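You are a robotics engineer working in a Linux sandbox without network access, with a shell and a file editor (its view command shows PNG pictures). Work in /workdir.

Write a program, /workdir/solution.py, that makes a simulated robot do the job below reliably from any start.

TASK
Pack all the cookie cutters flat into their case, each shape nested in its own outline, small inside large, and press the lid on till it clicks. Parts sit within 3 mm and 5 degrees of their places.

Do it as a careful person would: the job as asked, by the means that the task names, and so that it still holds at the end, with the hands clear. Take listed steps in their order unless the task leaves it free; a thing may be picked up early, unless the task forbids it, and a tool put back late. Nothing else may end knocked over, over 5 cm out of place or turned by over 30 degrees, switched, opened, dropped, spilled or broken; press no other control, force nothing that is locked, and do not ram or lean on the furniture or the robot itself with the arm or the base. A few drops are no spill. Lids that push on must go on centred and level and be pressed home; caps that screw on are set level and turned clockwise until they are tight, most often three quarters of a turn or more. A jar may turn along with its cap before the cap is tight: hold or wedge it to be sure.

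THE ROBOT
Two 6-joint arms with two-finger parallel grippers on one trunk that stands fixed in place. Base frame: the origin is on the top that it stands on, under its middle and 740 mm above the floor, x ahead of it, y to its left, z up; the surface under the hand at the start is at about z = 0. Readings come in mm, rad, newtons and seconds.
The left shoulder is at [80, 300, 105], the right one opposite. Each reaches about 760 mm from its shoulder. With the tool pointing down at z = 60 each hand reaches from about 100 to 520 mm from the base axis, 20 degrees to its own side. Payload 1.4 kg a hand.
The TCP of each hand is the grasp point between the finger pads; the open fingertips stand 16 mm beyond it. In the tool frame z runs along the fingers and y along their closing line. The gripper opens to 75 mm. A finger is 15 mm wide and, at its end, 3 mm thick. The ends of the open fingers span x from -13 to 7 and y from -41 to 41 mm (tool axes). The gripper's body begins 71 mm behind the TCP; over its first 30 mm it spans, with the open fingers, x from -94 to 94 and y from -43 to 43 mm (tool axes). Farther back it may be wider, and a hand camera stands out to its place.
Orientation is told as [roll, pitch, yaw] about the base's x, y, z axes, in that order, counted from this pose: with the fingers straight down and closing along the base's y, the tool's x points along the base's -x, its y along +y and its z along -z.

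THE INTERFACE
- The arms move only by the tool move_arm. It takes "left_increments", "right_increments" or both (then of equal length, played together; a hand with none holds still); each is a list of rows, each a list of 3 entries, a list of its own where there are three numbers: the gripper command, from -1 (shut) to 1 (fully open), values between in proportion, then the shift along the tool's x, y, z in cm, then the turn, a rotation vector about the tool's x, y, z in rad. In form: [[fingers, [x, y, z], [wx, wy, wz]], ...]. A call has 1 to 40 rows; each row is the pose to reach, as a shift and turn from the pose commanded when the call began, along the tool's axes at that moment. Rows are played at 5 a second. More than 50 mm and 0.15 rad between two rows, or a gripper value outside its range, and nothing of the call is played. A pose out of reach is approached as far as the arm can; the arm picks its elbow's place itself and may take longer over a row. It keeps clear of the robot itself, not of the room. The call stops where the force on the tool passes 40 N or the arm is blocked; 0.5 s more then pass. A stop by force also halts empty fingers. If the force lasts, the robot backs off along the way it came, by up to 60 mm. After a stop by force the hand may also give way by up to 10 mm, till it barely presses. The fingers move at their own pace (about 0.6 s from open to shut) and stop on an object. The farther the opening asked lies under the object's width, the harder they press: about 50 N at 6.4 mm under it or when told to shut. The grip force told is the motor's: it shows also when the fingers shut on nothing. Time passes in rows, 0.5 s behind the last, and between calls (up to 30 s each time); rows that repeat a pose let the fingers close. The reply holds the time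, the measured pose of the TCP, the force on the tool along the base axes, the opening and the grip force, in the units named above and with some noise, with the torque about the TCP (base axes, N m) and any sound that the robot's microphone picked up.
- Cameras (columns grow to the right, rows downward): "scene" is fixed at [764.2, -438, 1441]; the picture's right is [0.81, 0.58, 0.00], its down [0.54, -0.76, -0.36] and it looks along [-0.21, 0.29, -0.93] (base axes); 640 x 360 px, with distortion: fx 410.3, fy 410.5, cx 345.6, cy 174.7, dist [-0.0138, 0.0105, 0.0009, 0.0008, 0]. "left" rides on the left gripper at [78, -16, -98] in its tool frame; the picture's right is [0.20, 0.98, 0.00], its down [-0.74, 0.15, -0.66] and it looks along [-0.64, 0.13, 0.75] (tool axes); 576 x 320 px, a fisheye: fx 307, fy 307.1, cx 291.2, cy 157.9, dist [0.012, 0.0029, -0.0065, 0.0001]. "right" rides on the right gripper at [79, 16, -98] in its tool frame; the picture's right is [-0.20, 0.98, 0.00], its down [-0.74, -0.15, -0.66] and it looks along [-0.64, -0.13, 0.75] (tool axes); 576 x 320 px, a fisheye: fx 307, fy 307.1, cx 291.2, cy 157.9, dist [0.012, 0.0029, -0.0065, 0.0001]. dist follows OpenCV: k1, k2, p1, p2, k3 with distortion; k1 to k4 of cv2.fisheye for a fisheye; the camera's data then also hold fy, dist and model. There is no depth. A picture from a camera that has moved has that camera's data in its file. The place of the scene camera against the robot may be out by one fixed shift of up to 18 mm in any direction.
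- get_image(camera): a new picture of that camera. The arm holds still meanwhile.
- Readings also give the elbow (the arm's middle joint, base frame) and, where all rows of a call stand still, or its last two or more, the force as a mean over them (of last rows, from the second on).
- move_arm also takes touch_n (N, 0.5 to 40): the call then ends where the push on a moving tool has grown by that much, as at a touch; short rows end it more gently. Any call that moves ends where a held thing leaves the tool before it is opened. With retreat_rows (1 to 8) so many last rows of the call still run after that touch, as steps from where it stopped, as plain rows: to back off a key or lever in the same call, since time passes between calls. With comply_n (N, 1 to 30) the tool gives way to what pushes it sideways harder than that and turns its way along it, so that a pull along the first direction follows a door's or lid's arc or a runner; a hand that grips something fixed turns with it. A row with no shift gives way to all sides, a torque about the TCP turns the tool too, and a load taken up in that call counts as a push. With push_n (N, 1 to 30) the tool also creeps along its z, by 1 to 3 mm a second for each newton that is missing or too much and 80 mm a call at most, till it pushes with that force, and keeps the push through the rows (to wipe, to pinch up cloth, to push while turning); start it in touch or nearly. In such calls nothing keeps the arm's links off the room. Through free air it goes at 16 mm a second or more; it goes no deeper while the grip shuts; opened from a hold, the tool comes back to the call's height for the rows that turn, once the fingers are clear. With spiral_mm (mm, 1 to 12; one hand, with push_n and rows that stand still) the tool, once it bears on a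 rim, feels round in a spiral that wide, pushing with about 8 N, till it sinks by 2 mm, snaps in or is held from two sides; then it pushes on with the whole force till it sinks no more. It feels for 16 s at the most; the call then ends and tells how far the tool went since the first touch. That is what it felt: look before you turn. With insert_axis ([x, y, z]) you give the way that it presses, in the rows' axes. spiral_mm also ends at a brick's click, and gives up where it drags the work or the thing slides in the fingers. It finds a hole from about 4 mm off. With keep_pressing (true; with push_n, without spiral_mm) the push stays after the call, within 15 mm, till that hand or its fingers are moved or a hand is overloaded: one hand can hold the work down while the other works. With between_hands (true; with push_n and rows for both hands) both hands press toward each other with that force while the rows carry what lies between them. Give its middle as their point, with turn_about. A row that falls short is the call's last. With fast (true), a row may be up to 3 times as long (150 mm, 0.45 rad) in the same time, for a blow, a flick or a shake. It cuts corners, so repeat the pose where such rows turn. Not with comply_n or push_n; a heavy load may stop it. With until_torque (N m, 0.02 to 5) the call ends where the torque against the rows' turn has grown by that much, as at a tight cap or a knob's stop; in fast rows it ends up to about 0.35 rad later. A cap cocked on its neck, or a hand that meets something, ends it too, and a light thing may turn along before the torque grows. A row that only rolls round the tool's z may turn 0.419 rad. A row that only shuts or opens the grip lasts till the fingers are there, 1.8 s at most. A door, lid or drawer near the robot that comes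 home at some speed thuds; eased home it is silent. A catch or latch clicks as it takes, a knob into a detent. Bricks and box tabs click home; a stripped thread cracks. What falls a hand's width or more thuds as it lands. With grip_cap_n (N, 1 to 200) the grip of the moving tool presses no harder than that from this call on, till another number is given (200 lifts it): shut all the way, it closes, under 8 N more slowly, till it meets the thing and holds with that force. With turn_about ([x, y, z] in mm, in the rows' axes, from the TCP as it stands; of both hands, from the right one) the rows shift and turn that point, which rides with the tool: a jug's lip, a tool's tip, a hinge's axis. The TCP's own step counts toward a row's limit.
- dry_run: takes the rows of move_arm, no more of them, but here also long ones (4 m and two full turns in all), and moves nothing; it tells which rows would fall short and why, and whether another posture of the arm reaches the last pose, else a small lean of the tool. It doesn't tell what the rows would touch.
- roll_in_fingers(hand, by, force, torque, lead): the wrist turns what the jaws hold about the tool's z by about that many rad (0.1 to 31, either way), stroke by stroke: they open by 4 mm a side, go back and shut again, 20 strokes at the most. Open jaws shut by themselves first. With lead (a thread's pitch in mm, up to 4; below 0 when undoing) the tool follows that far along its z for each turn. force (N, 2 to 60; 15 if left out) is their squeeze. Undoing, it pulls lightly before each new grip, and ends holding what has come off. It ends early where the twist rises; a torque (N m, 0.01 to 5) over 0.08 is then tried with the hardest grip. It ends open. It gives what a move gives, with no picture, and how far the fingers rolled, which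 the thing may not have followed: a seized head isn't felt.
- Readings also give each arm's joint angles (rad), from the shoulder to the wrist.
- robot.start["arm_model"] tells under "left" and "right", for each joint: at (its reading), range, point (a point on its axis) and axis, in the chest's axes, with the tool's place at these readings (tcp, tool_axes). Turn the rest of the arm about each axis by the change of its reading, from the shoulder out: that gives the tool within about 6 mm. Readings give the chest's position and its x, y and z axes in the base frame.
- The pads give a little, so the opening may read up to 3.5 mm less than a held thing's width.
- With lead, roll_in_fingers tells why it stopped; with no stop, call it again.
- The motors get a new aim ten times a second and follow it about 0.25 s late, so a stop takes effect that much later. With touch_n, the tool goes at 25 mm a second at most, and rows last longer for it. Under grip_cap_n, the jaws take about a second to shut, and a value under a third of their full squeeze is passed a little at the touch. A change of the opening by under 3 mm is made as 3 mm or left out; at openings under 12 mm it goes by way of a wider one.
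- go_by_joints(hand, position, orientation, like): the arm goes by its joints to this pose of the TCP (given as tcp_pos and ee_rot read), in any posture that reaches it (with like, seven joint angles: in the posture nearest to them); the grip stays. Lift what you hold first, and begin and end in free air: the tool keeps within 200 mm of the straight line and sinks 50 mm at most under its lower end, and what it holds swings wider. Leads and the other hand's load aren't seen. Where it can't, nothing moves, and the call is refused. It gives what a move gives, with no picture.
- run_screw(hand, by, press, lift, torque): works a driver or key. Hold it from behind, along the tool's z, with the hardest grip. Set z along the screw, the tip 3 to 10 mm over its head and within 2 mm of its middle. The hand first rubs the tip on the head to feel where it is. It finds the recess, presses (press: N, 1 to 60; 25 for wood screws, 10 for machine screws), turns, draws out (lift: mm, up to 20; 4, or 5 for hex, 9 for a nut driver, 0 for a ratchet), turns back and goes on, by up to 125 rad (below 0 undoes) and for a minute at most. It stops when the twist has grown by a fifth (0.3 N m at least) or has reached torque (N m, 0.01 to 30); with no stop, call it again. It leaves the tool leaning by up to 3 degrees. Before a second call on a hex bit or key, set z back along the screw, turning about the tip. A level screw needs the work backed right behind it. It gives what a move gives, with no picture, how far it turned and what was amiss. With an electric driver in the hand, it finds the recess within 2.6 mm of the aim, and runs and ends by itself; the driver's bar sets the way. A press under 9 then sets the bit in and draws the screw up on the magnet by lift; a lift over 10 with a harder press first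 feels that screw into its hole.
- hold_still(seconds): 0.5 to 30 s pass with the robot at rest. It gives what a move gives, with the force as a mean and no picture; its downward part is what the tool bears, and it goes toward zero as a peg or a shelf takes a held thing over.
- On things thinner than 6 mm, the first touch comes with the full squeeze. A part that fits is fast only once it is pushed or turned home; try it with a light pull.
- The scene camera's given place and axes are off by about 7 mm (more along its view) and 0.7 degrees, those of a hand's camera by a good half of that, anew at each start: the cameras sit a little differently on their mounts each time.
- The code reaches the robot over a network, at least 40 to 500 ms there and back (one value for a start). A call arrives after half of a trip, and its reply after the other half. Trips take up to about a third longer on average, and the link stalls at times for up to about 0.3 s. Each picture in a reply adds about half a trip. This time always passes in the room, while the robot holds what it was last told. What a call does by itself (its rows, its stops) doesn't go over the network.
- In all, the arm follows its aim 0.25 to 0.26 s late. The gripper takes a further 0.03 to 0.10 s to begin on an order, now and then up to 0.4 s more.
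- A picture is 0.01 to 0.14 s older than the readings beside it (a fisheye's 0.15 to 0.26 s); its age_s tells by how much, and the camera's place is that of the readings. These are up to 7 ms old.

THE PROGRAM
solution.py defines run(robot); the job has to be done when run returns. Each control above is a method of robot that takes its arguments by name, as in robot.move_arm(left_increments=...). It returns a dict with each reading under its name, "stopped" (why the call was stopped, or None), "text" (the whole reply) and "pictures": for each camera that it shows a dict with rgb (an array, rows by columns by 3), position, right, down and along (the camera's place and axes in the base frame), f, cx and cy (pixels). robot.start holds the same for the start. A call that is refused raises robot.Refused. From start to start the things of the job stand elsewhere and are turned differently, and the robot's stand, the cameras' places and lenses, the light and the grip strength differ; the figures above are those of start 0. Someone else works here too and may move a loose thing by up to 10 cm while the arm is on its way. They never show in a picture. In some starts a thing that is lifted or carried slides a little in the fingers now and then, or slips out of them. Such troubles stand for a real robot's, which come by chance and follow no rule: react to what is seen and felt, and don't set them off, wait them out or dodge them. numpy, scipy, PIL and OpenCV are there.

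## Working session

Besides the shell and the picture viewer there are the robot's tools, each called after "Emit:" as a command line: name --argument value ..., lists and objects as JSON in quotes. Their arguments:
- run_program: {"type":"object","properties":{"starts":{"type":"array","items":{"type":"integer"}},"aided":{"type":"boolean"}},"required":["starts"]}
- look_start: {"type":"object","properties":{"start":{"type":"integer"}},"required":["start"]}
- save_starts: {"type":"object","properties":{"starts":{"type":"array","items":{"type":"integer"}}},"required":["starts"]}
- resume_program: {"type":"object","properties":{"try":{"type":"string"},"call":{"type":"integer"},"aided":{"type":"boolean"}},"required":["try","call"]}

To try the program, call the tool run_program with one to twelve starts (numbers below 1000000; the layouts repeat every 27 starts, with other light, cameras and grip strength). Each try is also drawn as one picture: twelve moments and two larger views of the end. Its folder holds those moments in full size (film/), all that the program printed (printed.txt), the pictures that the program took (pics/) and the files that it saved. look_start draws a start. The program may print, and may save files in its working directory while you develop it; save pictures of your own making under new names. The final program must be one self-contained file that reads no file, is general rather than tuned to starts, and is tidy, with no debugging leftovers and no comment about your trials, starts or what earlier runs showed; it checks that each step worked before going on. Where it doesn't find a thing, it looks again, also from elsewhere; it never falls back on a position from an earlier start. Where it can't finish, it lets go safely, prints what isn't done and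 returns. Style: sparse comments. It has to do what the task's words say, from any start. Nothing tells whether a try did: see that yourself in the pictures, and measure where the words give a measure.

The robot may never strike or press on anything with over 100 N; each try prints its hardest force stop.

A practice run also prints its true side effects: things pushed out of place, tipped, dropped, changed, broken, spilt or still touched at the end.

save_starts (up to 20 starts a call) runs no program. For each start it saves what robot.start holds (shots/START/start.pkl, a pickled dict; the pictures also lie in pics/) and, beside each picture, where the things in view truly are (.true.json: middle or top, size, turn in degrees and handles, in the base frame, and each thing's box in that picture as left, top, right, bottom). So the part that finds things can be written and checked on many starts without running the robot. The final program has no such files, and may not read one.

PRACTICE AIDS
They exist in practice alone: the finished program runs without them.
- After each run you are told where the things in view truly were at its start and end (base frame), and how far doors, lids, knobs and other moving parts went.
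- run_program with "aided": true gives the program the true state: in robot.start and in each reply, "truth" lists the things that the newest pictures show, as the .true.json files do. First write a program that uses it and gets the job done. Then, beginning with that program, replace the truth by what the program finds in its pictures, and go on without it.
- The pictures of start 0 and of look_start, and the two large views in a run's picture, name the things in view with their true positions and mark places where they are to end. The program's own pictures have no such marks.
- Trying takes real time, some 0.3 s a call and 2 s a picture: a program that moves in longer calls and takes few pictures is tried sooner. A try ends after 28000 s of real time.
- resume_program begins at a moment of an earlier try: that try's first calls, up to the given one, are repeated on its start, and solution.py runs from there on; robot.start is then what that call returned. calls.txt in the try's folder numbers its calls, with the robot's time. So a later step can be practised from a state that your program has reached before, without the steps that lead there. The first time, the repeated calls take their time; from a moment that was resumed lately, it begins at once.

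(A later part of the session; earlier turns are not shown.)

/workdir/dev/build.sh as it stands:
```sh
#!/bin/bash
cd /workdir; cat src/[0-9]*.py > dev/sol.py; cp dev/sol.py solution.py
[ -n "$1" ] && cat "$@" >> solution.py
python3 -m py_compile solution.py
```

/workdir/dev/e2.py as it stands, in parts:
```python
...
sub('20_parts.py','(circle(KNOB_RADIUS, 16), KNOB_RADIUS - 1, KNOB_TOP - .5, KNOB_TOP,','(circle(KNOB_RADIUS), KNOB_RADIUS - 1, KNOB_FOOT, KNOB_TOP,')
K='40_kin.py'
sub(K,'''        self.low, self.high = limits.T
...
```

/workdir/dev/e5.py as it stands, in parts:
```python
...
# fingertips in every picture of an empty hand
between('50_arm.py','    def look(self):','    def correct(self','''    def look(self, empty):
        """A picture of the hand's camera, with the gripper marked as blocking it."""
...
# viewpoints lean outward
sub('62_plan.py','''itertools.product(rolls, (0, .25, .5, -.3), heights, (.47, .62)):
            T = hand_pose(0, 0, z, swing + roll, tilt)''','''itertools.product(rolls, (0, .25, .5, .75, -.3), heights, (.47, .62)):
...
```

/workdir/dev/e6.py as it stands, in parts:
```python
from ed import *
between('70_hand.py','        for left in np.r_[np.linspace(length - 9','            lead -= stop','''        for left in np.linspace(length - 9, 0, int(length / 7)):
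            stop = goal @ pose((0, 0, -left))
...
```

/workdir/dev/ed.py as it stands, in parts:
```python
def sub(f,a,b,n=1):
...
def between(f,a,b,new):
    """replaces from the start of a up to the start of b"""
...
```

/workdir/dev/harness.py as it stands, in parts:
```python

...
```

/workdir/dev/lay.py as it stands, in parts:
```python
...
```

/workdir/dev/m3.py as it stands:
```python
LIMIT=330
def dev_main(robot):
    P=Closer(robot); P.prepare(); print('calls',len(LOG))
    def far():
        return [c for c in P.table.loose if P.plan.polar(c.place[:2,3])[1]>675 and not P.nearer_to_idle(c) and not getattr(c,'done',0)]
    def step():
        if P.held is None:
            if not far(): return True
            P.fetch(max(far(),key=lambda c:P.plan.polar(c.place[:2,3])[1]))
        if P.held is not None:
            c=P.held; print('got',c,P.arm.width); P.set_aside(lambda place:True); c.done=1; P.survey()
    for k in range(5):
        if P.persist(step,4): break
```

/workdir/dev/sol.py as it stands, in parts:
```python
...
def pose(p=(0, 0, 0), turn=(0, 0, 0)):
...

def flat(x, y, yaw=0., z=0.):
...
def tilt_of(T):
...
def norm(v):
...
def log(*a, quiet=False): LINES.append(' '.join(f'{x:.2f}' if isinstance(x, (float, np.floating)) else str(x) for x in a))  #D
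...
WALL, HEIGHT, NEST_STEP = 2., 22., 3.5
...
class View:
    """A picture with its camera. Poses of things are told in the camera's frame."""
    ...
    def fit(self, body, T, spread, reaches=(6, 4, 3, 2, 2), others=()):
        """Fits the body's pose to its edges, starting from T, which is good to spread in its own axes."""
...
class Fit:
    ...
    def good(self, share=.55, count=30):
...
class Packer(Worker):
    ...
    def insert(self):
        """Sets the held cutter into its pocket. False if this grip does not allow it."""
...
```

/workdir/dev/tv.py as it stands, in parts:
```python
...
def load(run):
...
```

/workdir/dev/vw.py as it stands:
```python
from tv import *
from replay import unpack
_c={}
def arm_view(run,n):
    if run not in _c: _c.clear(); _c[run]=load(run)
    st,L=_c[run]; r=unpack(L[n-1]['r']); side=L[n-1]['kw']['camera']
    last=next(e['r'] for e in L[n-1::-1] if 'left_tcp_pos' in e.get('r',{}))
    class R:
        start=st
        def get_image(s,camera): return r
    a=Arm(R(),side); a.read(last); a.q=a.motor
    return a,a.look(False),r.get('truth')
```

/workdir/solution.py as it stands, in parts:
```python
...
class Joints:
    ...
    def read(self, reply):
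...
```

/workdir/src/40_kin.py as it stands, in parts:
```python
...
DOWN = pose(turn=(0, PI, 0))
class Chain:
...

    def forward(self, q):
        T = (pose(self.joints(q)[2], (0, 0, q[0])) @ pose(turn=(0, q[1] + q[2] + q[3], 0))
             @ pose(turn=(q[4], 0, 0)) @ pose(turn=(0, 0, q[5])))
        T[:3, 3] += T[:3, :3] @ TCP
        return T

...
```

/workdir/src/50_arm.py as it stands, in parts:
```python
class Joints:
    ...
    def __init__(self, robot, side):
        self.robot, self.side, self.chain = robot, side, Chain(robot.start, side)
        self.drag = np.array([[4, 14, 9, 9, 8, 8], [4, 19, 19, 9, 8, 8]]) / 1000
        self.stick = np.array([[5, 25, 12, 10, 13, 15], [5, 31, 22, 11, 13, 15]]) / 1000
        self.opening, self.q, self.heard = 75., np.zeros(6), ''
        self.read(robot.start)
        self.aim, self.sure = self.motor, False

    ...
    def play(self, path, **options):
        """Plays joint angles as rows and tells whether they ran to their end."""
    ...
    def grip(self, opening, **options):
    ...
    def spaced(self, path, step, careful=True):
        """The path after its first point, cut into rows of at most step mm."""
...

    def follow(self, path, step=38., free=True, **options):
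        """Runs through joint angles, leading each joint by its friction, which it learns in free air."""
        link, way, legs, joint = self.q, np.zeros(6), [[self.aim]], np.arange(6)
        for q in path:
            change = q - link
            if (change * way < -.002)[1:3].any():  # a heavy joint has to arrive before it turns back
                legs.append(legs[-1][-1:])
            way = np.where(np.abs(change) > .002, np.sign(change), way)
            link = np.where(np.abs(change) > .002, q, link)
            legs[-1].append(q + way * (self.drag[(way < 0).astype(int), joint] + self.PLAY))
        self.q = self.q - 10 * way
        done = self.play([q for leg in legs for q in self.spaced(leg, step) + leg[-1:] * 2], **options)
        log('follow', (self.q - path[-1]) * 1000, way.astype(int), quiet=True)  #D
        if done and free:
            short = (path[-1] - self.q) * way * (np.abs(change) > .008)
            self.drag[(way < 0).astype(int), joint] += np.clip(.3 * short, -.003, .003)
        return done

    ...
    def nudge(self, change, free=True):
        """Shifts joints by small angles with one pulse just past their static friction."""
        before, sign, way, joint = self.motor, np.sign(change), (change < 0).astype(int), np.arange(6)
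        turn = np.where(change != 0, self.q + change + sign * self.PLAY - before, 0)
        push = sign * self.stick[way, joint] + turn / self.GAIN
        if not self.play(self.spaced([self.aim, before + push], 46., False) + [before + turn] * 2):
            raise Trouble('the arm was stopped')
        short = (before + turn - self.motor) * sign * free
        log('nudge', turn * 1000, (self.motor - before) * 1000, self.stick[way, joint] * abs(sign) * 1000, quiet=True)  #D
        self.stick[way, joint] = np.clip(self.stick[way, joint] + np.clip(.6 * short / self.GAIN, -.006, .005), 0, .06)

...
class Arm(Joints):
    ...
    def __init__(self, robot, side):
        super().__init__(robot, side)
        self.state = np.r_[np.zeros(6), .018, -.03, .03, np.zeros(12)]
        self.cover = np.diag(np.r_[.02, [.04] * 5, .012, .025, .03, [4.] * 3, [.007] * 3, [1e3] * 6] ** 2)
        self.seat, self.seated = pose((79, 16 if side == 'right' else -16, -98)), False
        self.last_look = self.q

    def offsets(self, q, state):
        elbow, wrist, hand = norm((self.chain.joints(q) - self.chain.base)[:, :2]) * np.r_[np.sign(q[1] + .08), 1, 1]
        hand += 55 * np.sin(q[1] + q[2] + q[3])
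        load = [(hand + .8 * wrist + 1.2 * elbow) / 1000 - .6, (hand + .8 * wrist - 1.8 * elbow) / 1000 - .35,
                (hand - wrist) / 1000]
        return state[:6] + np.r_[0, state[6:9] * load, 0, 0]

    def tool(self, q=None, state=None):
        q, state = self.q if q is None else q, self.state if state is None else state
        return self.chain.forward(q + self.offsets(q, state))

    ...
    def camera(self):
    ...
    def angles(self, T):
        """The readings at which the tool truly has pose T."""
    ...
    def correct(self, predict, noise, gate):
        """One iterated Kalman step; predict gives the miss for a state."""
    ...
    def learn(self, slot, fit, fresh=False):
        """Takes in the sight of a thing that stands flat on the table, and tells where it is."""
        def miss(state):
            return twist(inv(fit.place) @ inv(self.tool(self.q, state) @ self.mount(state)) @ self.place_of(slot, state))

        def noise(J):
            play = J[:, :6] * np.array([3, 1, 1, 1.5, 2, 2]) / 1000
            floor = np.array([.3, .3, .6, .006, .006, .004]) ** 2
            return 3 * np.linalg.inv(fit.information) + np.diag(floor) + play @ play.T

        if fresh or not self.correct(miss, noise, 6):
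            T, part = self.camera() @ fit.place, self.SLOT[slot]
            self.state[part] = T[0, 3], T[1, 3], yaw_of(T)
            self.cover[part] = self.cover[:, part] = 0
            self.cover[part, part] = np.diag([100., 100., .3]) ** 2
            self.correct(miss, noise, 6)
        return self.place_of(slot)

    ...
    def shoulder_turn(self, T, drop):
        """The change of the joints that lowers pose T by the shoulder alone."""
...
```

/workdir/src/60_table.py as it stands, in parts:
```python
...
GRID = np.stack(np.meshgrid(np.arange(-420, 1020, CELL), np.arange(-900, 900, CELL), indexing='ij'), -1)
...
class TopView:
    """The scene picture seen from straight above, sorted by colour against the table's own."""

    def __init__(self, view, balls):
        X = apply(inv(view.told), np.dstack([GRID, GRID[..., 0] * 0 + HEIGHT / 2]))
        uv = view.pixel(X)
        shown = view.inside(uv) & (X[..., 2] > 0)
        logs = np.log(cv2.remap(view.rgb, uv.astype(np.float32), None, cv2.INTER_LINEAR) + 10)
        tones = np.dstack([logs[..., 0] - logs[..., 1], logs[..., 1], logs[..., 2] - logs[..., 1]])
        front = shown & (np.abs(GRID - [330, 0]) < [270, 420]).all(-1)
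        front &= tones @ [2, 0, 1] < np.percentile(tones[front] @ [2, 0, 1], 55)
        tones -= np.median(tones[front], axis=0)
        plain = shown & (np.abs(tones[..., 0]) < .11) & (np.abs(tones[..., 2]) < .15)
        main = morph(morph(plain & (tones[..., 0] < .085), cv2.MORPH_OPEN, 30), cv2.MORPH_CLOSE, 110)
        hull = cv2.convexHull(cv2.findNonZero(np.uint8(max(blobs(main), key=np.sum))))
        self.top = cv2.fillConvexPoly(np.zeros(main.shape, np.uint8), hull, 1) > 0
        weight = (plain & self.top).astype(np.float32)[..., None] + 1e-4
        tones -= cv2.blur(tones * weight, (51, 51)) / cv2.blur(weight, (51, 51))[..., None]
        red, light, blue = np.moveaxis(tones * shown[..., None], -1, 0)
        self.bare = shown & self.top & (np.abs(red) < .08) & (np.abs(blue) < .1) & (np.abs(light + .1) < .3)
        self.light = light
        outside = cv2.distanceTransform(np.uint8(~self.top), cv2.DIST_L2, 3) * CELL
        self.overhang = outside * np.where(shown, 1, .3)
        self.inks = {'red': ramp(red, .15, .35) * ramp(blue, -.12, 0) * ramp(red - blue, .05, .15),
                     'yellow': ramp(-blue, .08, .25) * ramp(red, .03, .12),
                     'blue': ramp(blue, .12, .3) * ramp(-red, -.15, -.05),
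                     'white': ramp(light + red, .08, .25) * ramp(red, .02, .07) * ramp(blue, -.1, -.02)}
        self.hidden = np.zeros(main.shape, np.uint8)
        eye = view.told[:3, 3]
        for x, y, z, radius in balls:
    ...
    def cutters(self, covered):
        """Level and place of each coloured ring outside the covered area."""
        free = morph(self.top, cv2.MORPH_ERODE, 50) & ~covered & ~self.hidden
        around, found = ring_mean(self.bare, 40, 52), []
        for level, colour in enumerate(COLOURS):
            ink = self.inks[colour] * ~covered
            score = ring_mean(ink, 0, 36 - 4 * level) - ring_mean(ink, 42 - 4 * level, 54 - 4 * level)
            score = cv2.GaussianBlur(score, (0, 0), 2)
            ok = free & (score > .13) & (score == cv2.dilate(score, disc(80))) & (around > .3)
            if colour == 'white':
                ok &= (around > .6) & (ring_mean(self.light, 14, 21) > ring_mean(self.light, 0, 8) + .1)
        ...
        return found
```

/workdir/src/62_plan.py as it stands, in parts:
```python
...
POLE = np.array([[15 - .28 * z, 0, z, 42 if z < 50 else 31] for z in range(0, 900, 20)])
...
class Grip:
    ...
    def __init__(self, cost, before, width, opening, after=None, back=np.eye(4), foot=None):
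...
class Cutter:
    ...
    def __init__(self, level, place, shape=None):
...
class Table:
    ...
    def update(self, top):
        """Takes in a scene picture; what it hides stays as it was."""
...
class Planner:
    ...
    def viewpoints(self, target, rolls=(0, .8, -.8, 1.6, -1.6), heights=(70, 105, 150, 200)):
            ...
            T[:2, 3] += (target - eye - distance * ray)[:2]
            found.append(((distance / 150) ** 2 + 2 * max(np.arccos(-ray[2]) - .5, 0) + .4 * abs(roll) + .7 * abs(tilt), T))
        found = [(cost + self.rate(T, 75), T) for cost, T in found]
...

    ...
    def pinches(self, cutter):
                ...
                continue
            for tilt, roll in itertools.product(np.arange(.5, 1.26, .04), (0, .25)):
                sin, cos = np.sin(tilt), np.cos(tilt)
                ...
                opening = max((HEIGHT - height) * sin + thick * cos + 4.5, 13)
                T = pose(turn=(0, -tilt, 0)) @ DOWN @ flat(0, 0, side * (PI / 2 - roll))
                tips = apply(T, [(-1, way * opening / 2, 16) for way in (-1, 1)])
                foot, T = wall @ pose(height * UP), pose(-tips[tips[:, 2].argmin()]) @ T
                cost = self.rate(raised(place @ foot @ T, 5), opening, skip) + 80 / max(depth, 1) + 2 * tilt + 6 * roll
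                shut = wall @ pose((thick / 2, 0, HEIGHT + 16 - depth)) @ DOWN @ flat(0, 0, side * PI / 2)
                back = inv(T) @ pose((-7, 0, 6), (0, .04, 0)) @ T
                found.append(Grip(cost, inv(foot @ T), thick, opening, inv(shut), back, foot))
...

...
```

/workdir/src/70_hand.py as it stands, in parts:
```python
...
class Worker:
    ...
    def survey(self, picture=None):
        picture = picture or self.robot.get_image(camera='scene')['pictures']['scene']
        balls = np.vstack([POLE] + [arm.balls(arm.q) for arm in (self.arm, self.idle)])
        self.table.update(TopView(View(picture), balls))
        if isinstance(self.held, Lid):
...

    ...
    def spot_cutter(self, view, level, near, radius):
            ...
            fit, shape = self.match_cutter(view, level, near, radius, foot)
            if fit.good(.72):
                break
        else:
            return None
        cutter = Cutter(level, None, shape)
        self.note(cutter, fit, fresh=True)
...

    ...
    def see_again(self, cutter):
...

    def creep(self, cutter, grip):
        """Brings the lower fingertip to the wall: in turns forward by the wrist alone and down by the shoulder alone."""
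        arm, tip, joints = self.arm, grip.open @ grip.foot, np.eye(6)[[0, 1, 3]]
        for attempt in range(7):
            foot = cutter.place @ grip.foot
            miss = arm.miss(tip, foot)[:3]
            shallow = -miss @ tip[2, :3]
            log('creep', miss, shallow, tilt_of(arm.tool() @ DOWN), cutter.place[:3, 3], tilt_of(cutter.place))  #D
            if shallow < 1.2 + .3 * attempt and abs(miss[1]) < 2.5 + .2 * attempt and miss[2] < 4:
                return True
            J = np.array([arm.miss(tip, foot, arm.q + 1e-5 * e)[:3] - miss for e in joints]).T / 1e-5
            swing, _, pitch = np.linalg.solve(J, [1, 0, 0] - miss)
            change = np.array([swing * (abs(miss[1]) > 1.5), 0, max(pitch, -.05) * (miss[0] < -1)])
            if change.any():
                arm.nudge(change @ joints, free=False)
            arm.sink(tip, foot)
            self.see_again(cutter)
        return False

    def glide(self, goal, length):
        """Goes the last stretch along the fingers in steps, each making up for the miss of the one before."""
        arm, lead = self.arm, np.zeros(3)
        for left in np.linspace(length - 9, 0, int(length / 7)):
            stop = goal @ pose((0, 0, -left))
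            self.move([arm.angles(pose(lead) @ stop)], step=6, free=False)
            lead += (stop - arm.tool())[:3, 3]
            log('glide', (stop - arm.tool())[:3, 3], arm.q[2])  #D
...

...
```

```bash
cd /workdir/dev; cat > t63.py <<'E'
from vw import *
import glob,os
for d in sorted(glob.glob('../runs/02[2-8]_*')):
    run=os.path.basename(d)
    if not os.path.exists(d+'/log.pkl'): continue
    st,L=load(run); out=[]
    for side in ('left','right'):
        Q=[(e['r'][side+'_joint angles'],n) for n,e in enumerate(L,1) if 'r' in e and side+'_joint angles' in e['r']]
        q,n=min(Q,key=lambda x:x[0][3])
        if q[3]<.62: out.append((side,n,np.round(q,2).tolist()))
    if out: print(run,out)
E
python3 t63.py; python3 - <<'E'
import sys; sys.path.insert(0,'/workdir/dev')
from vw import *
st,L=load('028_start49')
for n in range(77,86):
    e=L[n-1]; print(n,e['call'],{k:v for k,v in e['kw'].items() if 'incr' not in k}, e['r'].get('left_joint angles'), e['r'].get('time_s'), e['r']['text'][:300] if e['call']=='dry_run' else '')
print(L[83]['r']['text'])
E
```

```text
022_start0 [('right', 94, [0.26, 1.54, 0.0, 0.37, -0.06, 1.36, -1.66])]
022_start26 [('right', 84, [0.18, 1.53, 0.0, 0.34, -0.1, 1.38, -1.59])]
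022_start6 [('left', 150, [0.36, 1.54, 0.0, 0.32, 0.01, 1.51, -1.6])]
023_start0 [('right', 32, [0.25, 1.43, 0.0, 0.58, -0.14, 1.36, -1.64])]
024_start54 [('right', 163, [-0.29, 1.14, 0.0, 0.47, 1.34, 1.2, 1.98])]
024_start56 [('right', 653, [0.18, 1.01, 0.0, 0.48, 1.53, 1.5, 0.22])]
024_start60 [('right', 503, [0.2, 1.08, 0.0, 0.46, 1.5, 1.38, 1.81])]
024_start66 [('right', 449, [0.54, 1.0, 0.0, 0.61, 1.08, 1.83, 0.62])]
024_start76 [('left', 343, [0.34, 1.11, 0.0, 0.56, 1.21, 1.9, -1.74])]
024_start78 [('right', 642, [-0.02, 1.07, 0.0, 0.46, 1.17, 1.56, 0.01])]
028_start30 [('right', 54, [-0.71, 1.12, 0.0, 0.54, 0.52, 1.55, 0.04])]
028_start38 [('right', 28, [-0.35, 1.03, 0.0, 0.61, 0.55, 1.69, 0.88])]
028_start49 [('left', 75, [-0.25, 1.3, 0.0, 0.56, 0.21, 0.96, -1.95])]
028_start76 [('left', 33, [-0.06, 1.22, 0.0, 0.58, 0.33, 2.03, 1.92])]
77 dry_run {} None None every row is in reach
78 move_arm {} [-0.258, 1.258, 0.0, 0.609, 0.208, 0.925, -1.974] 121.0 
79 move_arm {} [-0.257, 1.236, 0.0, 0.59, 0.244, 0.949, -1.965] 122.9 
80 go_by_joints {'hand': 'left', 'position': [786.2632690144053, 424.3297521846584, 91.39390004042144], 'orientation': [1.1698252857501028, 0.08006892714655844, -2.0326309847022683], 'like': [-0.257, 1.236, 0.0, 0.59, 0.244, 0.949, -1.965]} [-0.258, 1.253, 0.0, 0.585, 0.257, 0.949, -1.965] 123.9 
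81 get_image {'camera': 'scene'} None None 
82 dry_run {} None None every row is in reach
83 move_arm {} [-0.113, 1.147, 0.0, 0.618, 0.265, 1.698, 0.304] 131.4 
84 move_arm {} [-0.014, 1.213, 0.0, 0.693, 0.159, 2.238, 1.958] 136.1 
85 go_by_joints {'hand': 'left', 'position': [787.5649613766511, 381.00308607031866, 79.51853537886339], 'orientation': [-1.1887088779129737, 0.061775049842975216, 2.339147632611507], 'like': [-0.014, 1.213, 0.0, 0.693, 0.159, 2.238, 1.958]} [-0.016, 1.21, 0.0, 0.695, 0.157, 2.236, 1.958] 137.2 
time_s: 136.1
left_tcp_pos: [787.5, 381.0, 79.5]
left_ee_rot: [-1.189, 0.063, 2.339]
left_force: [1.4, 0.0, 2.9]
left_mean force: [1.06, 0.42, 2.18]
left_wrist_torque: [-0.01, 0.15, -0.02]
left_finger_gap: 23.2
left_grasp_force: 0.0
left_joint angles: [-0.014, 1.213, 0.0, 0.693, 0.159, 2.238, 1.958]
left_elbow: [326.9, 304.0, 198.0]
right_tcp_pos: [228.1, -299.2, 110.9]
right_ee_rot: [0.002, 0.009, 0.002]
right_force: [0.3, 0.5, 0.8]
right_mean force: [-0.08, -0.21, -0.16]
right_wrist_torque: [0.0, 0.03, 0.01]
right_finger_gap: 75.0
right_grasp_force: 0.1
right_joint angles: [0.003, -0.22, 0.0, 2.079, 1.292, 1.569, 0.002]
right_elbow: [22.0, -300.1, 363.0]
left joints allow a turn about the tool's z of: [0.524, 0.0]
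chest position: [-0.0, 0.0, 105.0]
chest axes: [[1.0, 0.0, 0.0], [0.0, 1.0, 0.0], [0.0, 0.0, 1.0]]
stops so far: 2, the hardest at 47 N
```

```bash
cd /workdir/dev; cat score.py | head -30; python3 - <<'E'
import sys; sys.path.insert(0,'/workdir/dev')
from vw import *
for run in ('028_start49','028_start76'):
  st,L=load(run); last=None
  for n,e in enumerate(L,1):
    t=e.get('r',{}).get('truth')
    if t:
        if last is None: print([x for x in t if 'star' in x['name']][:1])
        for x in t:
            if 'medium' in x['name'] and 'star' in x['name']:
                s=str({k:v for k,v in x.items() if k in('middle','top','turn','turn_deg','yaw','centre')})
                if s!=last: print(run[-2:],n,s)
                last=s
E
```

```text
"""score.py RUN...: true offsets of the cutters (aided runs), last sight of each"""
import pickle,sys,numpy as np
P={'star':(-45,45),'heart':(45,45),'round':(-45,-45),'square':(45,-45)}; S={'star':72,'heart':360,'round':1e-9,'square':90}
for run in sys.argv[1:]:
    st,L=pickle.load(open(f'/workdir/runs/{run}/log.pkl','rb')); o={}; case=None
    for e in L:
        T={t['name']:t for t in e.get('r',{}).get('truth',[])}
        case=T.get('cookie cutter case',case)
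        for n,t in T.items():
            if n.endswith('cutter') and case:
                a=np.radians(case['yaw']); d=np.array(t['centre'][:2])-case['centre'][:2]; sh=n.split()[1]
                d=np.array([[np.cos(a),np.sin(a)],[-np.sin(a),np.cos(a)]])@d-P[sh]
                o[n]=(d,(t['yaw']-case['yaw']+S[sh]/2)%S[sh]-S[sh]/2,t['centre'][2],t['tilt'])
    print(run,'; '.join(f"{n[:2]}{n.split()[1][:2]} {d[0]:.0f},{d[1]:.0f} {y:.0f}d"+(f' z{z} t{t}' if abs(z-19)>1 or t>1 else '') for n,(d,y,z,t) in sorted(o.items(),key=lambda k:k[0].split()[::-1])))
[{'name': 'large star cutter', 'centre': [447.0, 402.0, 11.0], 'size': [61.0, 58.0, 22.0], 'yaw': -68.0, 'tilt': 0, 'foot_top_z': [0.0, 22.0]}]
49 1 {'centre': [810.0, 399.0, 11.0], 'yaw': -127.0}
49 37 {'centre': [812.0, 400.0, 11.0], 'yaw': -123.0}
49 41 {'centre': [814.0, 401.0, 11.0], 'yaw': -120.0}
49 44 {'centre': [815.0, 401.0, 11.0], 'yaw': -119.0}
49 45 {'centre': [816.0, 401.0, 11.0], 'yaw': -119.0}
49 47 {'centre': [816.0, 402.0, 11.0], 'yaw': -120.0}
49 50 {'centre': [818.0, 403.0, 11.0], 'yaw': -118.0}
49 53 {'centre': [819.0, 404.0, 11.0], 'yaw': -118.0}
49 56 {'centre': [819.0, 405.0, 11.0], 'yaw': -117.0}
[{'name': 'large star cutter', 'centre': [447.0, 402.0, 11.0], 'size': [61.0, 58.0, 22.0], 'yaw': -68.0, 'tilt': 0, 'foot_top_z': [0.0, 22.0]}]
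76 1 {'centre': [810.0, 399.0, 11.0], 'yaw': -127.0}
76 45 {'centre': [811.0, 400.0, 11.0], 'yaw': -126.0}
76 46 {'centre': [811.0, 400.0, 11.0], 'yaw': -125.0}
76 49 {'centre': [811.0, 412.0, 11.0], 'yaw': -106.0}
```

```bash
cd /workdir/dev; cat ed.py; cat t59.py; sed -n '/def guess_cutters/,$p' ../src/30_view.py | head -70
```

```text
def sub(f,a,b,n=1):
    f='/workdir/src/'+f; s=open(f).read(); assert s.count(a)>=1,(f,a); open(f,'w').write(s.replace(a,b) if n==0 else s.replace(a,b,n))
def between(f,a,b,new):
    """replaces from the start of a up to the start of b"""
    f='/workdir/src/'+f; s=open(f).read(); i=s.index(a); j=s.index(b,i) if b else len(s); open(f,'w').write(s[:i]+new+s[j:])
from t58 import *
import glob,os
D={}
for run in sorted(glob.glob('/workdir/runs/02[478]_*')):
    run=os.path.basename(run); side='left' if int(run.split('start')[1])%27==22 else 'right'; last=None; R=[];N=[]
    ch=None
    for n,c,Q,m,r in series(run,side):
        if last is not None and c=='move_arm' and not r['stopped']:
            el=20+264*np.sin(m[1]); wr=el+252.2*np.sin(m[1]+m[2]-.2402); ha=wr+(73.9+55)*np.sin(m[1]+m[2]+m[3])
            l2=(ha+.8*wr+1.2*el)/1000; l3=(ha+.8*wr-1.8*el)/1000
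            z=r[side+'_tcp_pos'][2]
            if len(Q)>=6 and z>45:
                d=Q[-3]-Q[-5]; R.append(np.r_[l2,l3,d[1:4]*1000,(Q[-1]-m)[1:4]*1000])
            if len(Q)==3 and z>45: N.append(np.r_[l2,l3,(Q[0]-last)[1:4]*1000,(m-last)[1:4]*1000])
        last=m
    D[run]=(np.array(R),np.array(N))
pickle.dump(D,open('/tmp/fr.pkl','wb'))
    def guess_cutters(self, camera, level, shapes, near, radius, foot, covers):
        """Shapes and poses whose silhouettes match the level's colour around a point, the best first."""
        scale, half = 1.5, 48
        span = np.arange(-radius // scale - half, radius // scale + half + 1) * scale
        grid = near + np.stack(np.meshgrid(span, span), -1)
        X = apply(inv(camera), np.dstack([grid, grid[..., 0] * 0 + foot + HEIGHT]))
        uv = self.pixel(X).astype(np.float32)
        shown = self.inside(uv) & (cv2.remap(self.blocked, uv, None, cv2.INTER_NEAREST) == 0) & ~covers(grid)
        ink = (likeness(cv2.remap(self.rgb, uv, None, cv2.INTER_LINEAR), COLOURS[level]) * shown).astype(np.float32)
        balance = np.float32(1.5 * ink - .5 * shown)
        aside = norm(grid - near)[half:-half, half:-half] / radius
        shrink, middle = HEIGHT / (camera[2, 3] - foot), near
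        for _ in range(2):
            guesses = []
            for shape in shapes:
                for yaw in np.arange(0, 2 * PI / SYMMETRY[shape] - .01, PI / 12):
                    top = grown(outline_of(shape, level), -1) @ flat(0, 0, yaw)[:2, :2].T
                    rings = [top + s * shrink * (camera[:2, 3] - middle - top) for s in np.linspace(0, 1, 14)]
                    rings = [np.int32((ring / scale + half) * 16) for ring in rings]
                    mask = cv2.polylines(np.zeros((2 * half + 1,) * 2, np.uint8), rings, True, 1, 2, shift=4)
                    halo = np.float32(cv2.dilate(mask, np.ones((11, 11), np.uint8)) - mask)
                    score = (cv2.matchTemplate(balance, np.float32(mask), cv2.TM_CCORR)
                             - cv2.matchTemplate(ink, halo, cv2.TM_CCORR)) / mask.sum() - .15 * aside
                    at = grid[half:-half, half:-half].reshape(-1, 2)[score.argmax()]
                    guesses.append((score.max(), shape, flat(*at, yaw, foot)))
            guesses.sort(key=lambda guess: -guess[0])
            middle = guesses[0][2][:2, 3]
        return [guess[1:] for guess in guesses if guess[0] > max(.1, guesses[0][0] - .25)]


class Fit:
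    def __init__(self, place, share, count, information):
        self.place, self.share, self.count, self.information = place, share, count, information

    def good(self, share=.55, count=30):
        return self.share >= share and self.count >= count


def best_fit(fits, count=30):
    return max(fits, key=lambda fit: fit.share * (fit.count > count))
```

```bash
cd /workdir/dev; python3 t59.py; python3 - <<'E'
import pickle,numpy as np
D=pickle.load(open('/tmp/fr.pkl','rb'))
R=np.vstack([r for r,n in D.values() if len(r)]); N=np.vstack([n for r,n in D.values() if len(n)])
for j,name,l in((1,'J3',1),(2,'J4',1)):
  for s in(1,-1):
    m=(R[:,2+j]*s>8)
    print(name,s,'follow',[ (round(a,2),int(np.median(R[k,5+j])),int(k.sum())) for a in np.arange(0,.7,.1) for k in [m&(R[:,l]>=a)&(R[:,l]<a+.1)] if k.sum()>4])
    m=(N[:,2+j]*s>8)&(N[:,5+j]*s>2)
    print(name,s,'nudge',[ (round(a,2),int(np.median(N[k,2+j]-N[k,5+j]/(1.1,.45)[j-1])),int(k.sum())) for a in np.arange(0,.7,.1) for k in [m&(N[:,l]>=a)&(N[:,l]<a+.1)] if k.sum()>4])
E
```

```text
J3 1 follow [(np.float64(0.4), 10, 574), (np.float64(0.5), 8, 74)]
J3 1 nudge [(np.float64(0.4), 17, 31), (np.float64(0.5), 15, 10)]
J3 -1 follow [(np.float64(0.4), -16, 617), (np.float64(0.5), -19, 143)]
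J3 -1 nudge [(np.float64(0.4), -20, 15), (np.float64(0.5), -17, 7)]
J4 1 follow [(np.float64(0.4), 8, 626), (np.float64(0.5), 15, 114)]
J4 1 nudge [(np.float64(0.4), 9, 188), (np.float64(0.5), 13, 24)]
J4 -1 follow [(np.float64(0.4), -9, 515), (np.float64(0.5), -15, 177)]
J4 -1 nudge [(np.float64(0.4), -7, 565), (np.float64(0.5), 2, 67)]
```

```bash
cd /workdir; cp -r src src_bak_028; cd dev; cat > e1.py <<'E'
from ed import *
# load-dependent shoulder friction
sub('40_kin.py','''    def forward(self, q):''','''    def loads(self, q):
        """Measures of the weight that hangs on the shoulder, the elbow and the wrist."""
        elbow, wrist, hand = norm((self.joints(q) - self.base)[:, :2]) * np.r_[np.sign(q[1] + .08), 1, 1]
        hand += 55 * np.sin(q[1] + q[2] + q[3])
        return np.array([hand + .8 * wrist + 1.2 * elbow, hand + .8 * wrist - 1.8 * elbow, hand - wrist]) / 1000

    def forward(self, q):''')
between('50_arm.py','''        elbow, wrist, hand = norm((self.chain''','''    def tool(self''','''        return state[:6] + np.r_[0, state[6:9] * (self.chain.loads(q) - [.6, .35, 0]), 0, 0]

''')
sub('50_arm.py','''[[4, 14, 9, 9, 8, 8], [4, 19, 19, 9, 8, 8]]''','''[[4, 14, 9, 9, 8, 8], [4, 17, 17, 9, 8, 8]]''')
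sub('50_arm.py','''[[5, 25, 12, 10, 13, 15], [5, 31, 22, 11, 13, 15]]''','''[[5, 22, 14, 10, 13, 15], [5, 29, 21, 11, 13, 15]]''')
sub('50_arm.py','''    def follow(self, path''','''    def friction(self, table, way, q):
        """How far an order has to lead each joint that goes that way. The shoulder's friction grows with its load."""
        return way * table[(way < 0).astype(int), range(6)] * [1, 1.25 * self.chain.loads(q)[0] + .25, 1, 1, 1, 1]

    def follow(self, path''')
sub('50_arm.py','''link, way, legs, joint = self.q, np.zeros(6), [[self.aim]], np.arange(6)''','''link, way, legs = self.q, np.zeros(6), [[self.aim]]''')
sub('50_arm.py','''q + way * (self.drag[(way < 0).astype(int), joint] + self.PLAY))''','''q + self.friction(self.drag, way, q) + way * self.PLAY)''')
sub('50_arm.py','''self.drag[(way < 0).astype(int), joint] += np.clip''','''self.drag[(way < 0).astype(int), range(6)] += np.clip''')
sub('50_arm.py','''push = sign * self.stick[way, joint] + turn / self.GAIN''','''push = self.friction(self.stick, sign, before) + turn / self.GAIN''')
# gauge
sub('50_arm.py','np.r_[.02, [.04] * 5,','np.r_[.002, [.04] * 5,')
sub('50_arm.py','''        if fresh or not self.correct(miss, noise, 6):
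            T, part = self.camera() @ fit.place, self.SLOT[slot]
''','''        part = self.SLOT[slot]
        self.cover[part, part] += np.diag([1, 1, .02]) ** 2 * (slot == 'thing')
        if fresh or not self.correct(miss, noise, 6):
            T = self.camera() @ fit.place
''')
# phantoms
sub('60_table.py','def __init__(self, view, balls):','def __init__(self, view, balls, bases):')
sub('60_table.py','''        self.light = light
''','''        self.light, self.in_reach = light, norm(GRID[:, :, None] - bases).min(-1) < 850
''')
sub('60_table.py','cv2.MORPH_ERODE, 50) & ~covered','cv2.MORPH_ERODE, 50) & self.in_reach & ~covered')
sub('70_hand.py','''        balls = np.vstack([POLE] + [arm.balls(arm.q) for arm in (self.arm, self.idle)])
        self.table.update(TopView(View(picture), balls))''','''        arms = self.arm, self.idle
        balls = np.vstack([POLE] + [arm.balls(arm.q) for arm in arms])
        self.table.update(TopView(View(picture), balls, [arm.chain.base[:2] for arm in arms]))''')
sub('70_hand.py','''            if fit.good(.72):
                break
        else:
            return None
        cutter = Cutter''','''            if fit.good(.72) and norm(fit.place[:3, 3]) < 400:
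                break
        else:
            return None
        cutter = Cutter''')
sub('62_plan.py','''            found.append(((distance / 150)''','''            if 0 < distance < 350:
                found.append(((distance / 150)''')
# creep
between('70_hand.py','    def creep(','    def glide(','''    def creep(self, cutter, grip):
        """Slides the lower fingertip over the table up to the wall: the shoulder bears down while the wrist leans out."""
        arm, tip, joints, order = self.arm, grip.open @ grip.foot, np.eye(6)[[0, 1, 3]], None
        for attempt in range(9):
            foot = cutter.place @ grip.foot
            miss = arm.miss(tip, foot)[:3]
            log('creep', miss, tilt_of(arm.tool() @ DOWN), cutter.place[:3, 3], tilt_of(cutter.place), arm.motor * 1000, (arm.aim - arm.motor) * 1000)  #D
            if miss[0] > -1.6 - .15 * attempt:
                return miss[2] < 5 and abs(miss[1]) < 4.5
            J = np.array([arm.miss(tip, foot, arm.q + 1e-5 * e)[:3] - miss for e in joints]).T / 1e-5
            swing, _, pitch = np.linalg.solve(J, -miss)
            if order is None and abs(swing) > .0018 and attempt < 3:
                arm.nudge(swing * joints[0])
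            else:
                if order is None:
                    order = arm.motor + arm.friction(arm.drag, joints[1], arm.q)
                    order += arm.shoulder_turn(foot, miss[2] + 6)
                elif miss[2] > 3:
                    order += arm.shoulder_turn(foot, miss[2])
                else:
                    order += np.linalg.solve(J, -miss * [1, 1, 0]) * min(.8, .025 / abs(pitch)) @ joints
                self.steer(order)
            self.see_again(cutter)
        return False

''')
sub('70_hand.py','self.steer(order)','''if not arm.play(arm.spaced([arm.aim, order], 8, False) + [order] * 2):
                    return False''')
between('62_plan.py','            for tilt, roll in itertools.product(np.arange(.5','                T = pose(turn=(0, -tilt, 0)) @ DOWN @ flat(0, 0, side','''            for tilt, roll in itertools.product(np.arange(.78, 1.26, .04), (0, .25)):
                sin, cos, height = np.sin(tilt), np.cos(tilt), 2.5 + 6 * roll
                depth = (HEIGHT - height) * cos - thick * sin
                opening = (HEIGHT - height) * sin + (thick + 8) * cos + 2.5
''')
sub('62_plan.py','''80 / max(depth, 1) + 2 * tilt + 6 * roll
''','''80 / np.clip(depth, 1, 10)
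                cost += 2 * tilt + 6 * roll + abs(self.arm.angles(place @ foot @ T)[5] - self.arm.q[5]) / 2
''')
sub('62_plan.py','pose((-7, 0, 6), (0, .04, 0))','pose((-8, 0, 6), (0, .04, 0))')
E
PYTHONPATH=. python3 e1.py; grep -n "TopView(" *.py | head; grep -n "def viewpoints" -A14 ../src/62_plan.py
```

```text
e1.py:40:        self.table.update(TopView(View(picture), balls))''','''        arms = self.arm, self.idle
e1.py:42:        self.table.update(TopView(View(picture), balls, [arm.chain.base[:2] for arm in arms]))''')
e2.py:97:        self.table.update(TopView(View(picture), balls))
sol.py:1362:        self.table.update(TopView(View(picture), balls))
t_plan.py:6:    tb.update(TopView(View(st['pictures']['scene']),np.vstack([POLE,arm.balls(arm.q),idle.balls(idle.motor)])))
t_top.py:5:    st=start(s); T=layout(s); v=View(st['pictures']['scene']); t0=time.time(); top=TopView(v,Joints(Dummy(st),'left').balls()+Joints(Dummy(st),'right').balls()+[((0,0,z),36 if z<60 else 24) for z in range(0,900,20)])
324:    def viewpoints(self, target, rolls=(0, .8, -.8, 1.6, -1.6), heights=(70, 105, 150, 200)):
325-        """Poses from which the camera has a point in open view, the better ones first."""
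326-        swing, found = self.polar(target[:2])[0], []
327-        for roll, tilt, z, gaze in itertools.product(rolls, (0, .25, .5, .75, .95, -.3), heights, (.47, .62)):
328-            T = hand_pose(0, 0, z, swing, tilt, roll)
329-            eye, ray = apply(T, self.arm.seat[:3, 3]), T[:3, :3] @ [-np.sin(gaze), 0, np.cos(gaze)]
330-            distance = (target[2] - eye[2]) / ray[2]
331-            T[:2, 3] += (target - eye - distance * ray)[:2]
332-            if 0 < distance < 350:
333-                found.append(((distance / 150) ** 2 + 2 * max(np.arccos(-ray[2]) - .5, 0) + .4 * abs(roll) + .7 * abs(tilt), T))
334-        found = [(cost + self.rate(T, 75), T) for cost, T in found]
335-        return [T for cost, T in sorted(found, key=lambda f: f[0]) if cost < np.inf]
336-
337-    def picks(self, cutter, place):
338-        """Grips across a cutter, the best first. Those that do not suit its pocket cost over 50."""
```

```bash
cd /workdir/dev; cat > e1.py <<'E'
from ed import *
between('70_hand.py','            if miss[0] > -1.6','            self.see_again(cutter)\n        return False','''            if miss[0] > -1.6 - .15 * attempt and (miss[2] < 4 or miss[0] > 1.5):
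                return miss[2] < 4 and abs(miss[1]) < 4.5
            J = np.array([arm.miss(tip, foot, arm.q + 1e-5 * e)[:3] - miss for e in joints]).T / 1e-5
            step = np.linalg.solve(J, -miss * [1, 1, 0]) @ joints
            if order is None and abs(step[0]) > .0018 and attempt < 3:
                arm.nudge(step * joints[0])
            else:
                if order is None:
                    order = arm.motor + arm.friction(arm.drag, joints[1], arm.q) + arm.shoulder_turn(foot, miss[2] + 6)
                else:
                    order = order + arm.shoulder_turn(foot, .7 * max(miss[2] - 1.5, 0))
                    order += step * min(.8, .025 / abs(step[3])) * (miss[2] < 6)
                if not arm.play(arm.spaced([arm.aim, order], 8, False) + [order] * 2):
                    return False
''')
E
PYTHONPATH=. python3 e1.py; cd ..; sed -i 's/LIMIT=330/LIMIT=260/' dev/m3.py; dev/build.sh dev/harness.py dev/m3.py; python3 -c "import ast;ast.parse(open('solution.py').read())"; cat dev/t56.py
```

```text
from t_plan import *
for s in (3,6,8,10,11,17,21,22,15):
    arm,tb,P=world(s)
    for c in sorted(tb.loose,key=lambda c:-P.polar(c.place[:2,3])[1])[:2]:
        r=P.polar(c.place[:2,3])[1]; tg=np.r_[c.place[:2,3],11]
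        o=[]
        for rolls in [(0, .8, -.8, 1.6, -1.6), (.8, 1.6), (-.8, -1.6), (0,)]:
            vp=P.viewpoints(tg,rolls)
            if vp:
                T=vp[0]; d=tg-apply(T,arm.seat[:3,3]); q=arm.angles(T); o.append(f'd{norm(d):.0f} a{np.degrees(np.arccos(-d[2]/norm(d))):.0f} t{tilt_of(T@DOWN):.2f} q3 {q[2]:.2f} q6 {q[5]:.1f}')
            else: o.append('-')
        pk=P.picks(c,c.place) 
        g=P.pinches(c) if not pk else []
        print(s,c,int(r),' | '.join(o), *([f'PINCH t{tilt_of(g[0].open@DOWN):.2f}',g[0].opening,arm.angles(c.place@inv(g[0].open)),arm.angles(c.place@inv(g[0].open)@g[0].back)] if g else []))
```

```bash
cd /workdir/dev; sed -i 's/idle.balls(idle.motor)\])))/idle.balls(idle.motor)]),[arm.chain.base[:2],idle.chain.base[:2]]))/' t_plan.py; sed -i 's/for s in (3,6,8/for s in (2,3,6,8/' t56.py; time python3 t56.py 2>&1 | cut -c1-330
```

```text
2 large round cutter 676 d197 a49 t0.75 q3 1.04 q6 -1.6 | d197 a49 t0.75 q3 1.04 q6 -1.6 | d230 a49 t0.75 q3 1.39 q6 1.6 | d245 a70 t0.75 q3 1.22 q6 -0.0 PINCH t0.78 23.949776522687213 [-0.48  1.05  0.91  0.44 -0.29  1.27] [-0.48  1.04  0.88  0.52 -0.27  1.26]
2 medium star cutter 560 d196 a30 t0.25 q3 0.84 q6 1.5 | d189 a38 t0.50 q3 1.29 q6 -1.5 | d196 a30 t0.25 q3 0.84 q6 1.5 | d206 a56 t0.50 q3 1.19 q6 -0.0
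3 large round cutter 760 d211 a58 t0.95 q3 0.84 q6 -1.6 | d211 a58 t0.95 q3 0.84 q6 -1.6 | d261 a58 t0.95 q3 1.34 q6 1.6 | d347 a70 t0.75 q3 1.18 q6 -0.0 PINCH t0.98 24.75595694938629 [-0.3   1.23  0.71  0.22  0.19  1.7 ] [-0.3   1.2   0.71  0.29  0.18  1.71]
3 small round cutter 696 d197 a49 t0.75 q3 0.82 q6 -1.6 | d197 a49 t0.75 q3 0.82 q6 -1.6 | d230 a49 t0.75 q3 1.24 q6 1.6 | d245 a70 t0.75 q3 1.06 q6 -0.0 PINCH t0.82 24.370257163233976 [-0.2   1.06  0.91  0.34 -0.12  1.46] [-0.2   1.05  0.89  0.42 -0.12  1.45]
6 large round cutter 756 d211 a58 t0.95 q3 0.90 q6 -1.6 | d211 a58 t0.95 q3 0.90 q6 -1.6 | d261 a58 t0.95 q3 1.37 q6 1.6 | d347 a70 t0.75 q3 1.22 q6 -0.0 PINCH t0.98 24.755956949386288 [ 0.19  1.19  0.78  0.19 -0.19 -1.7 ] [ 0.19  1.17  0.78  0.26 -0.19 -1.71]
6 small round cutter 681 d197 a49 t0.75 q3 0.99 q6 -1.6 | d197 a49 t0.75 q3 0.99 q6 -1.6 | d230 a49 t0.75 q3 1.35 q6 1.6 | d245 a70 t0.75 q3 1.19 q6 -0.0 PINCH t0.78 24.147040172246758 [-0.13  1.01  0.99  0.36 -0.12  1.45] [-0.14  1.    0.96  0.44 -0.11  1.44]
8 small round cutter 696 d197 a49 t0.75 q3 0.82 q6 -1.6 | d197 a49 t0.75 q3 0.82 q6 -1.6 | d230 a49 t0.75 q3 1.24 q6 1.6 | d245 a70 t0.75 q3 1.05 q6 -0.0 PINCH t0.78 24.147040172246758 [ 0.01  1.06  0.9   0.4  -0.01  1.57] [ 0.01  1.05  0.87  0.48 -0.01  1.57]
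8 large round cutter 581 d189 a38 t0.50 q3 1.14 q6 -1.5 | d189 a38 t0.50 q3 1.14 q6 -1.5 | d208 a38 t0.50 q3 1.40 q6 1.5 | d206 a56 t0.50 q3 1.02 q6 -0.0
10 large round cutter 717 d230 a49 t0.75 q3 1.07 q6 1.6 | d211 a58 t0.95 q3 1.26 q6 -1.6 | d230 a49 t0.75 q3 1.07 q6 1.6 | d245 a70 t0.75 q3 0.84 q6 -0.0 PINCH t0.86 24.377448645909787 [-0.41  1.07  0.94  0.27 -0.01  1.56] [-0.41  1.05  0.92  0.34 -0.01  1.56]
10 small heart cutter 588 d189 a38 t0.50 q3 1.08 q6 -1.5 | d189 a38 t0.50 q3 1.08 q6 -1.5 | d208 a38 t0.50 q3 1.36 q6 1.5 | d206 a56 t0.50 q3 0.95 q6 -0.0
11 large square cutter 715 d230 a49 t0.75 q3 1.09 q6 1.6 | d211 a58 t0.95 q3 1.27 q6 -1.6 | d230 a49 t0.75 q3 1.09 q6 1.6 | d245 a70 t0.75 q3 0.86 q6 -0.0 PINCH t0.86 23.802304658098397 [-0.23  1.08  0.9   0.34 -0.34 -1.88] [-0.24  1.06  0.88  0.42 -0.33 -1.9 ]
11 small round cutter 606 d189 a38 t0.50 q3 0.90 q6 -1.5 | d189 a38 t0.50 q3 0.90 q6 -1.5 | d208 a38 t0.50 q3 1.23 q6 1.5 | d206 a56 t0.50 q3 0.73 q6 -0.0
17 small round cutter 743 d211 a58 t0.95 q3 1.03 q6 -1.6 | d211 a58 t0.95 q3 1.03 q6 -1.6 | d230 a49 t0.75 q3 0.79 q6 1.6 | d347 a70 t0.75 q3 1.31 q6 -0.0 PINCH t0.94 24.82883360797937 [-0.08  1.18  0.76  0.26 -0.2  -1.72] [-0.08  1.16  0.75  0.33 -0.2  -1.73]
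17 small heart cutter 630 d208 a38 t0.50 q3 1.03 q6 1.5 | d197 a49 t0.75 q3 1.40 q6 -1.5 | d208 a38 t0.50 q3 1.03 q6 1.5 | d268 a56 t0.50 q3 0.86 q6 -0.0 PINCH t0.78 24.563910930317387 [ 0.2   0.99  1.01  0.44 -0.39  1.14] [ 0.2   0.98  0.98  0.52 -0.38  1.12]
21 small round cutter 732 d230 a49 t0.75 q3 0.91 q6 1.6 | d211 a58 t0.95 q3 1.13 q6 -1.6 | d230 a49 t0.75 q3 0.91 q6 1.6 | d245 a70 t0.75 q3 0.60 q6 -0.0 PINCH t0.90 24.711426780404537 [ 0.06  1.15  0.8   0.29 -0.19 -1.72] [ 0.05  1.13  0.79  0.37 -0.18 -1.73]
21 small heart cutter 720 d230 a49 t0.75 q3 1.04 q6 1.6 | d211 a58 t0.95 q3 1.23 q6 -1.6 | d230 a49 t0.75 q3 1.04 q6 1.6 | d245 a70 t0.75 q3 0.79 q6 -0.0 PINCH t0.86 26.109579386748194 [-0.13  1.13  0.8   0.39 -0.32 -1.86] [-0.13  1.12  0.77  0.47 -0.31 -1.88]
22 medium star cutter 756 d211 a58 t0.95 q3 0.89 q6 1.6 | d261 a58 t0.95 q3 1.37 q6 -1.6 | d211 a58 t0.95 q3 0.89 q6 1.6 | d347 a70 t0.75 q3 1.22 q6 0.0 PINCH t1.06 25.580447022251924 [ 0.06  1.29  0.64  0.21 -0.47 -1.86] [ 0.06  1.26  0.64  0.28 -0.46 -1.88]
22 tiny round cutter 568 d189 a38 t0.50 q3 1.24 q6 1.5 | d196 a30 t0.25 q3 0.74 q6 -1.5 | d189 a38 t0.50 q3 1.24 q6 1.5 | d206 a56 t0.50 q3 1.13 q6 0.0
15 medium heart cutter 603 d189 a38 t0.50 q3 0.93 q6 -1.5 | d189 a38 t0.50 q3 0.93 q6 -1.5 | d208 a38 t0.50 q3 1.25 q6 1.5 | d206 a56 t0.50 q3 0.77 q6 -0.0
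15 large star cutter 539 d196 a30 t0.25 q3 1.05 q6 1.5 | d189 a38 t0.50 q3 1.43 q6 -1.5 | d196 a30 t0.25 q3 1.05 q6 1.5 | d226 a50 t0.25 q3 0.95 q6 -0.0
real	0m17.711s
user	0m17.799s
sys	0m0.110s
```

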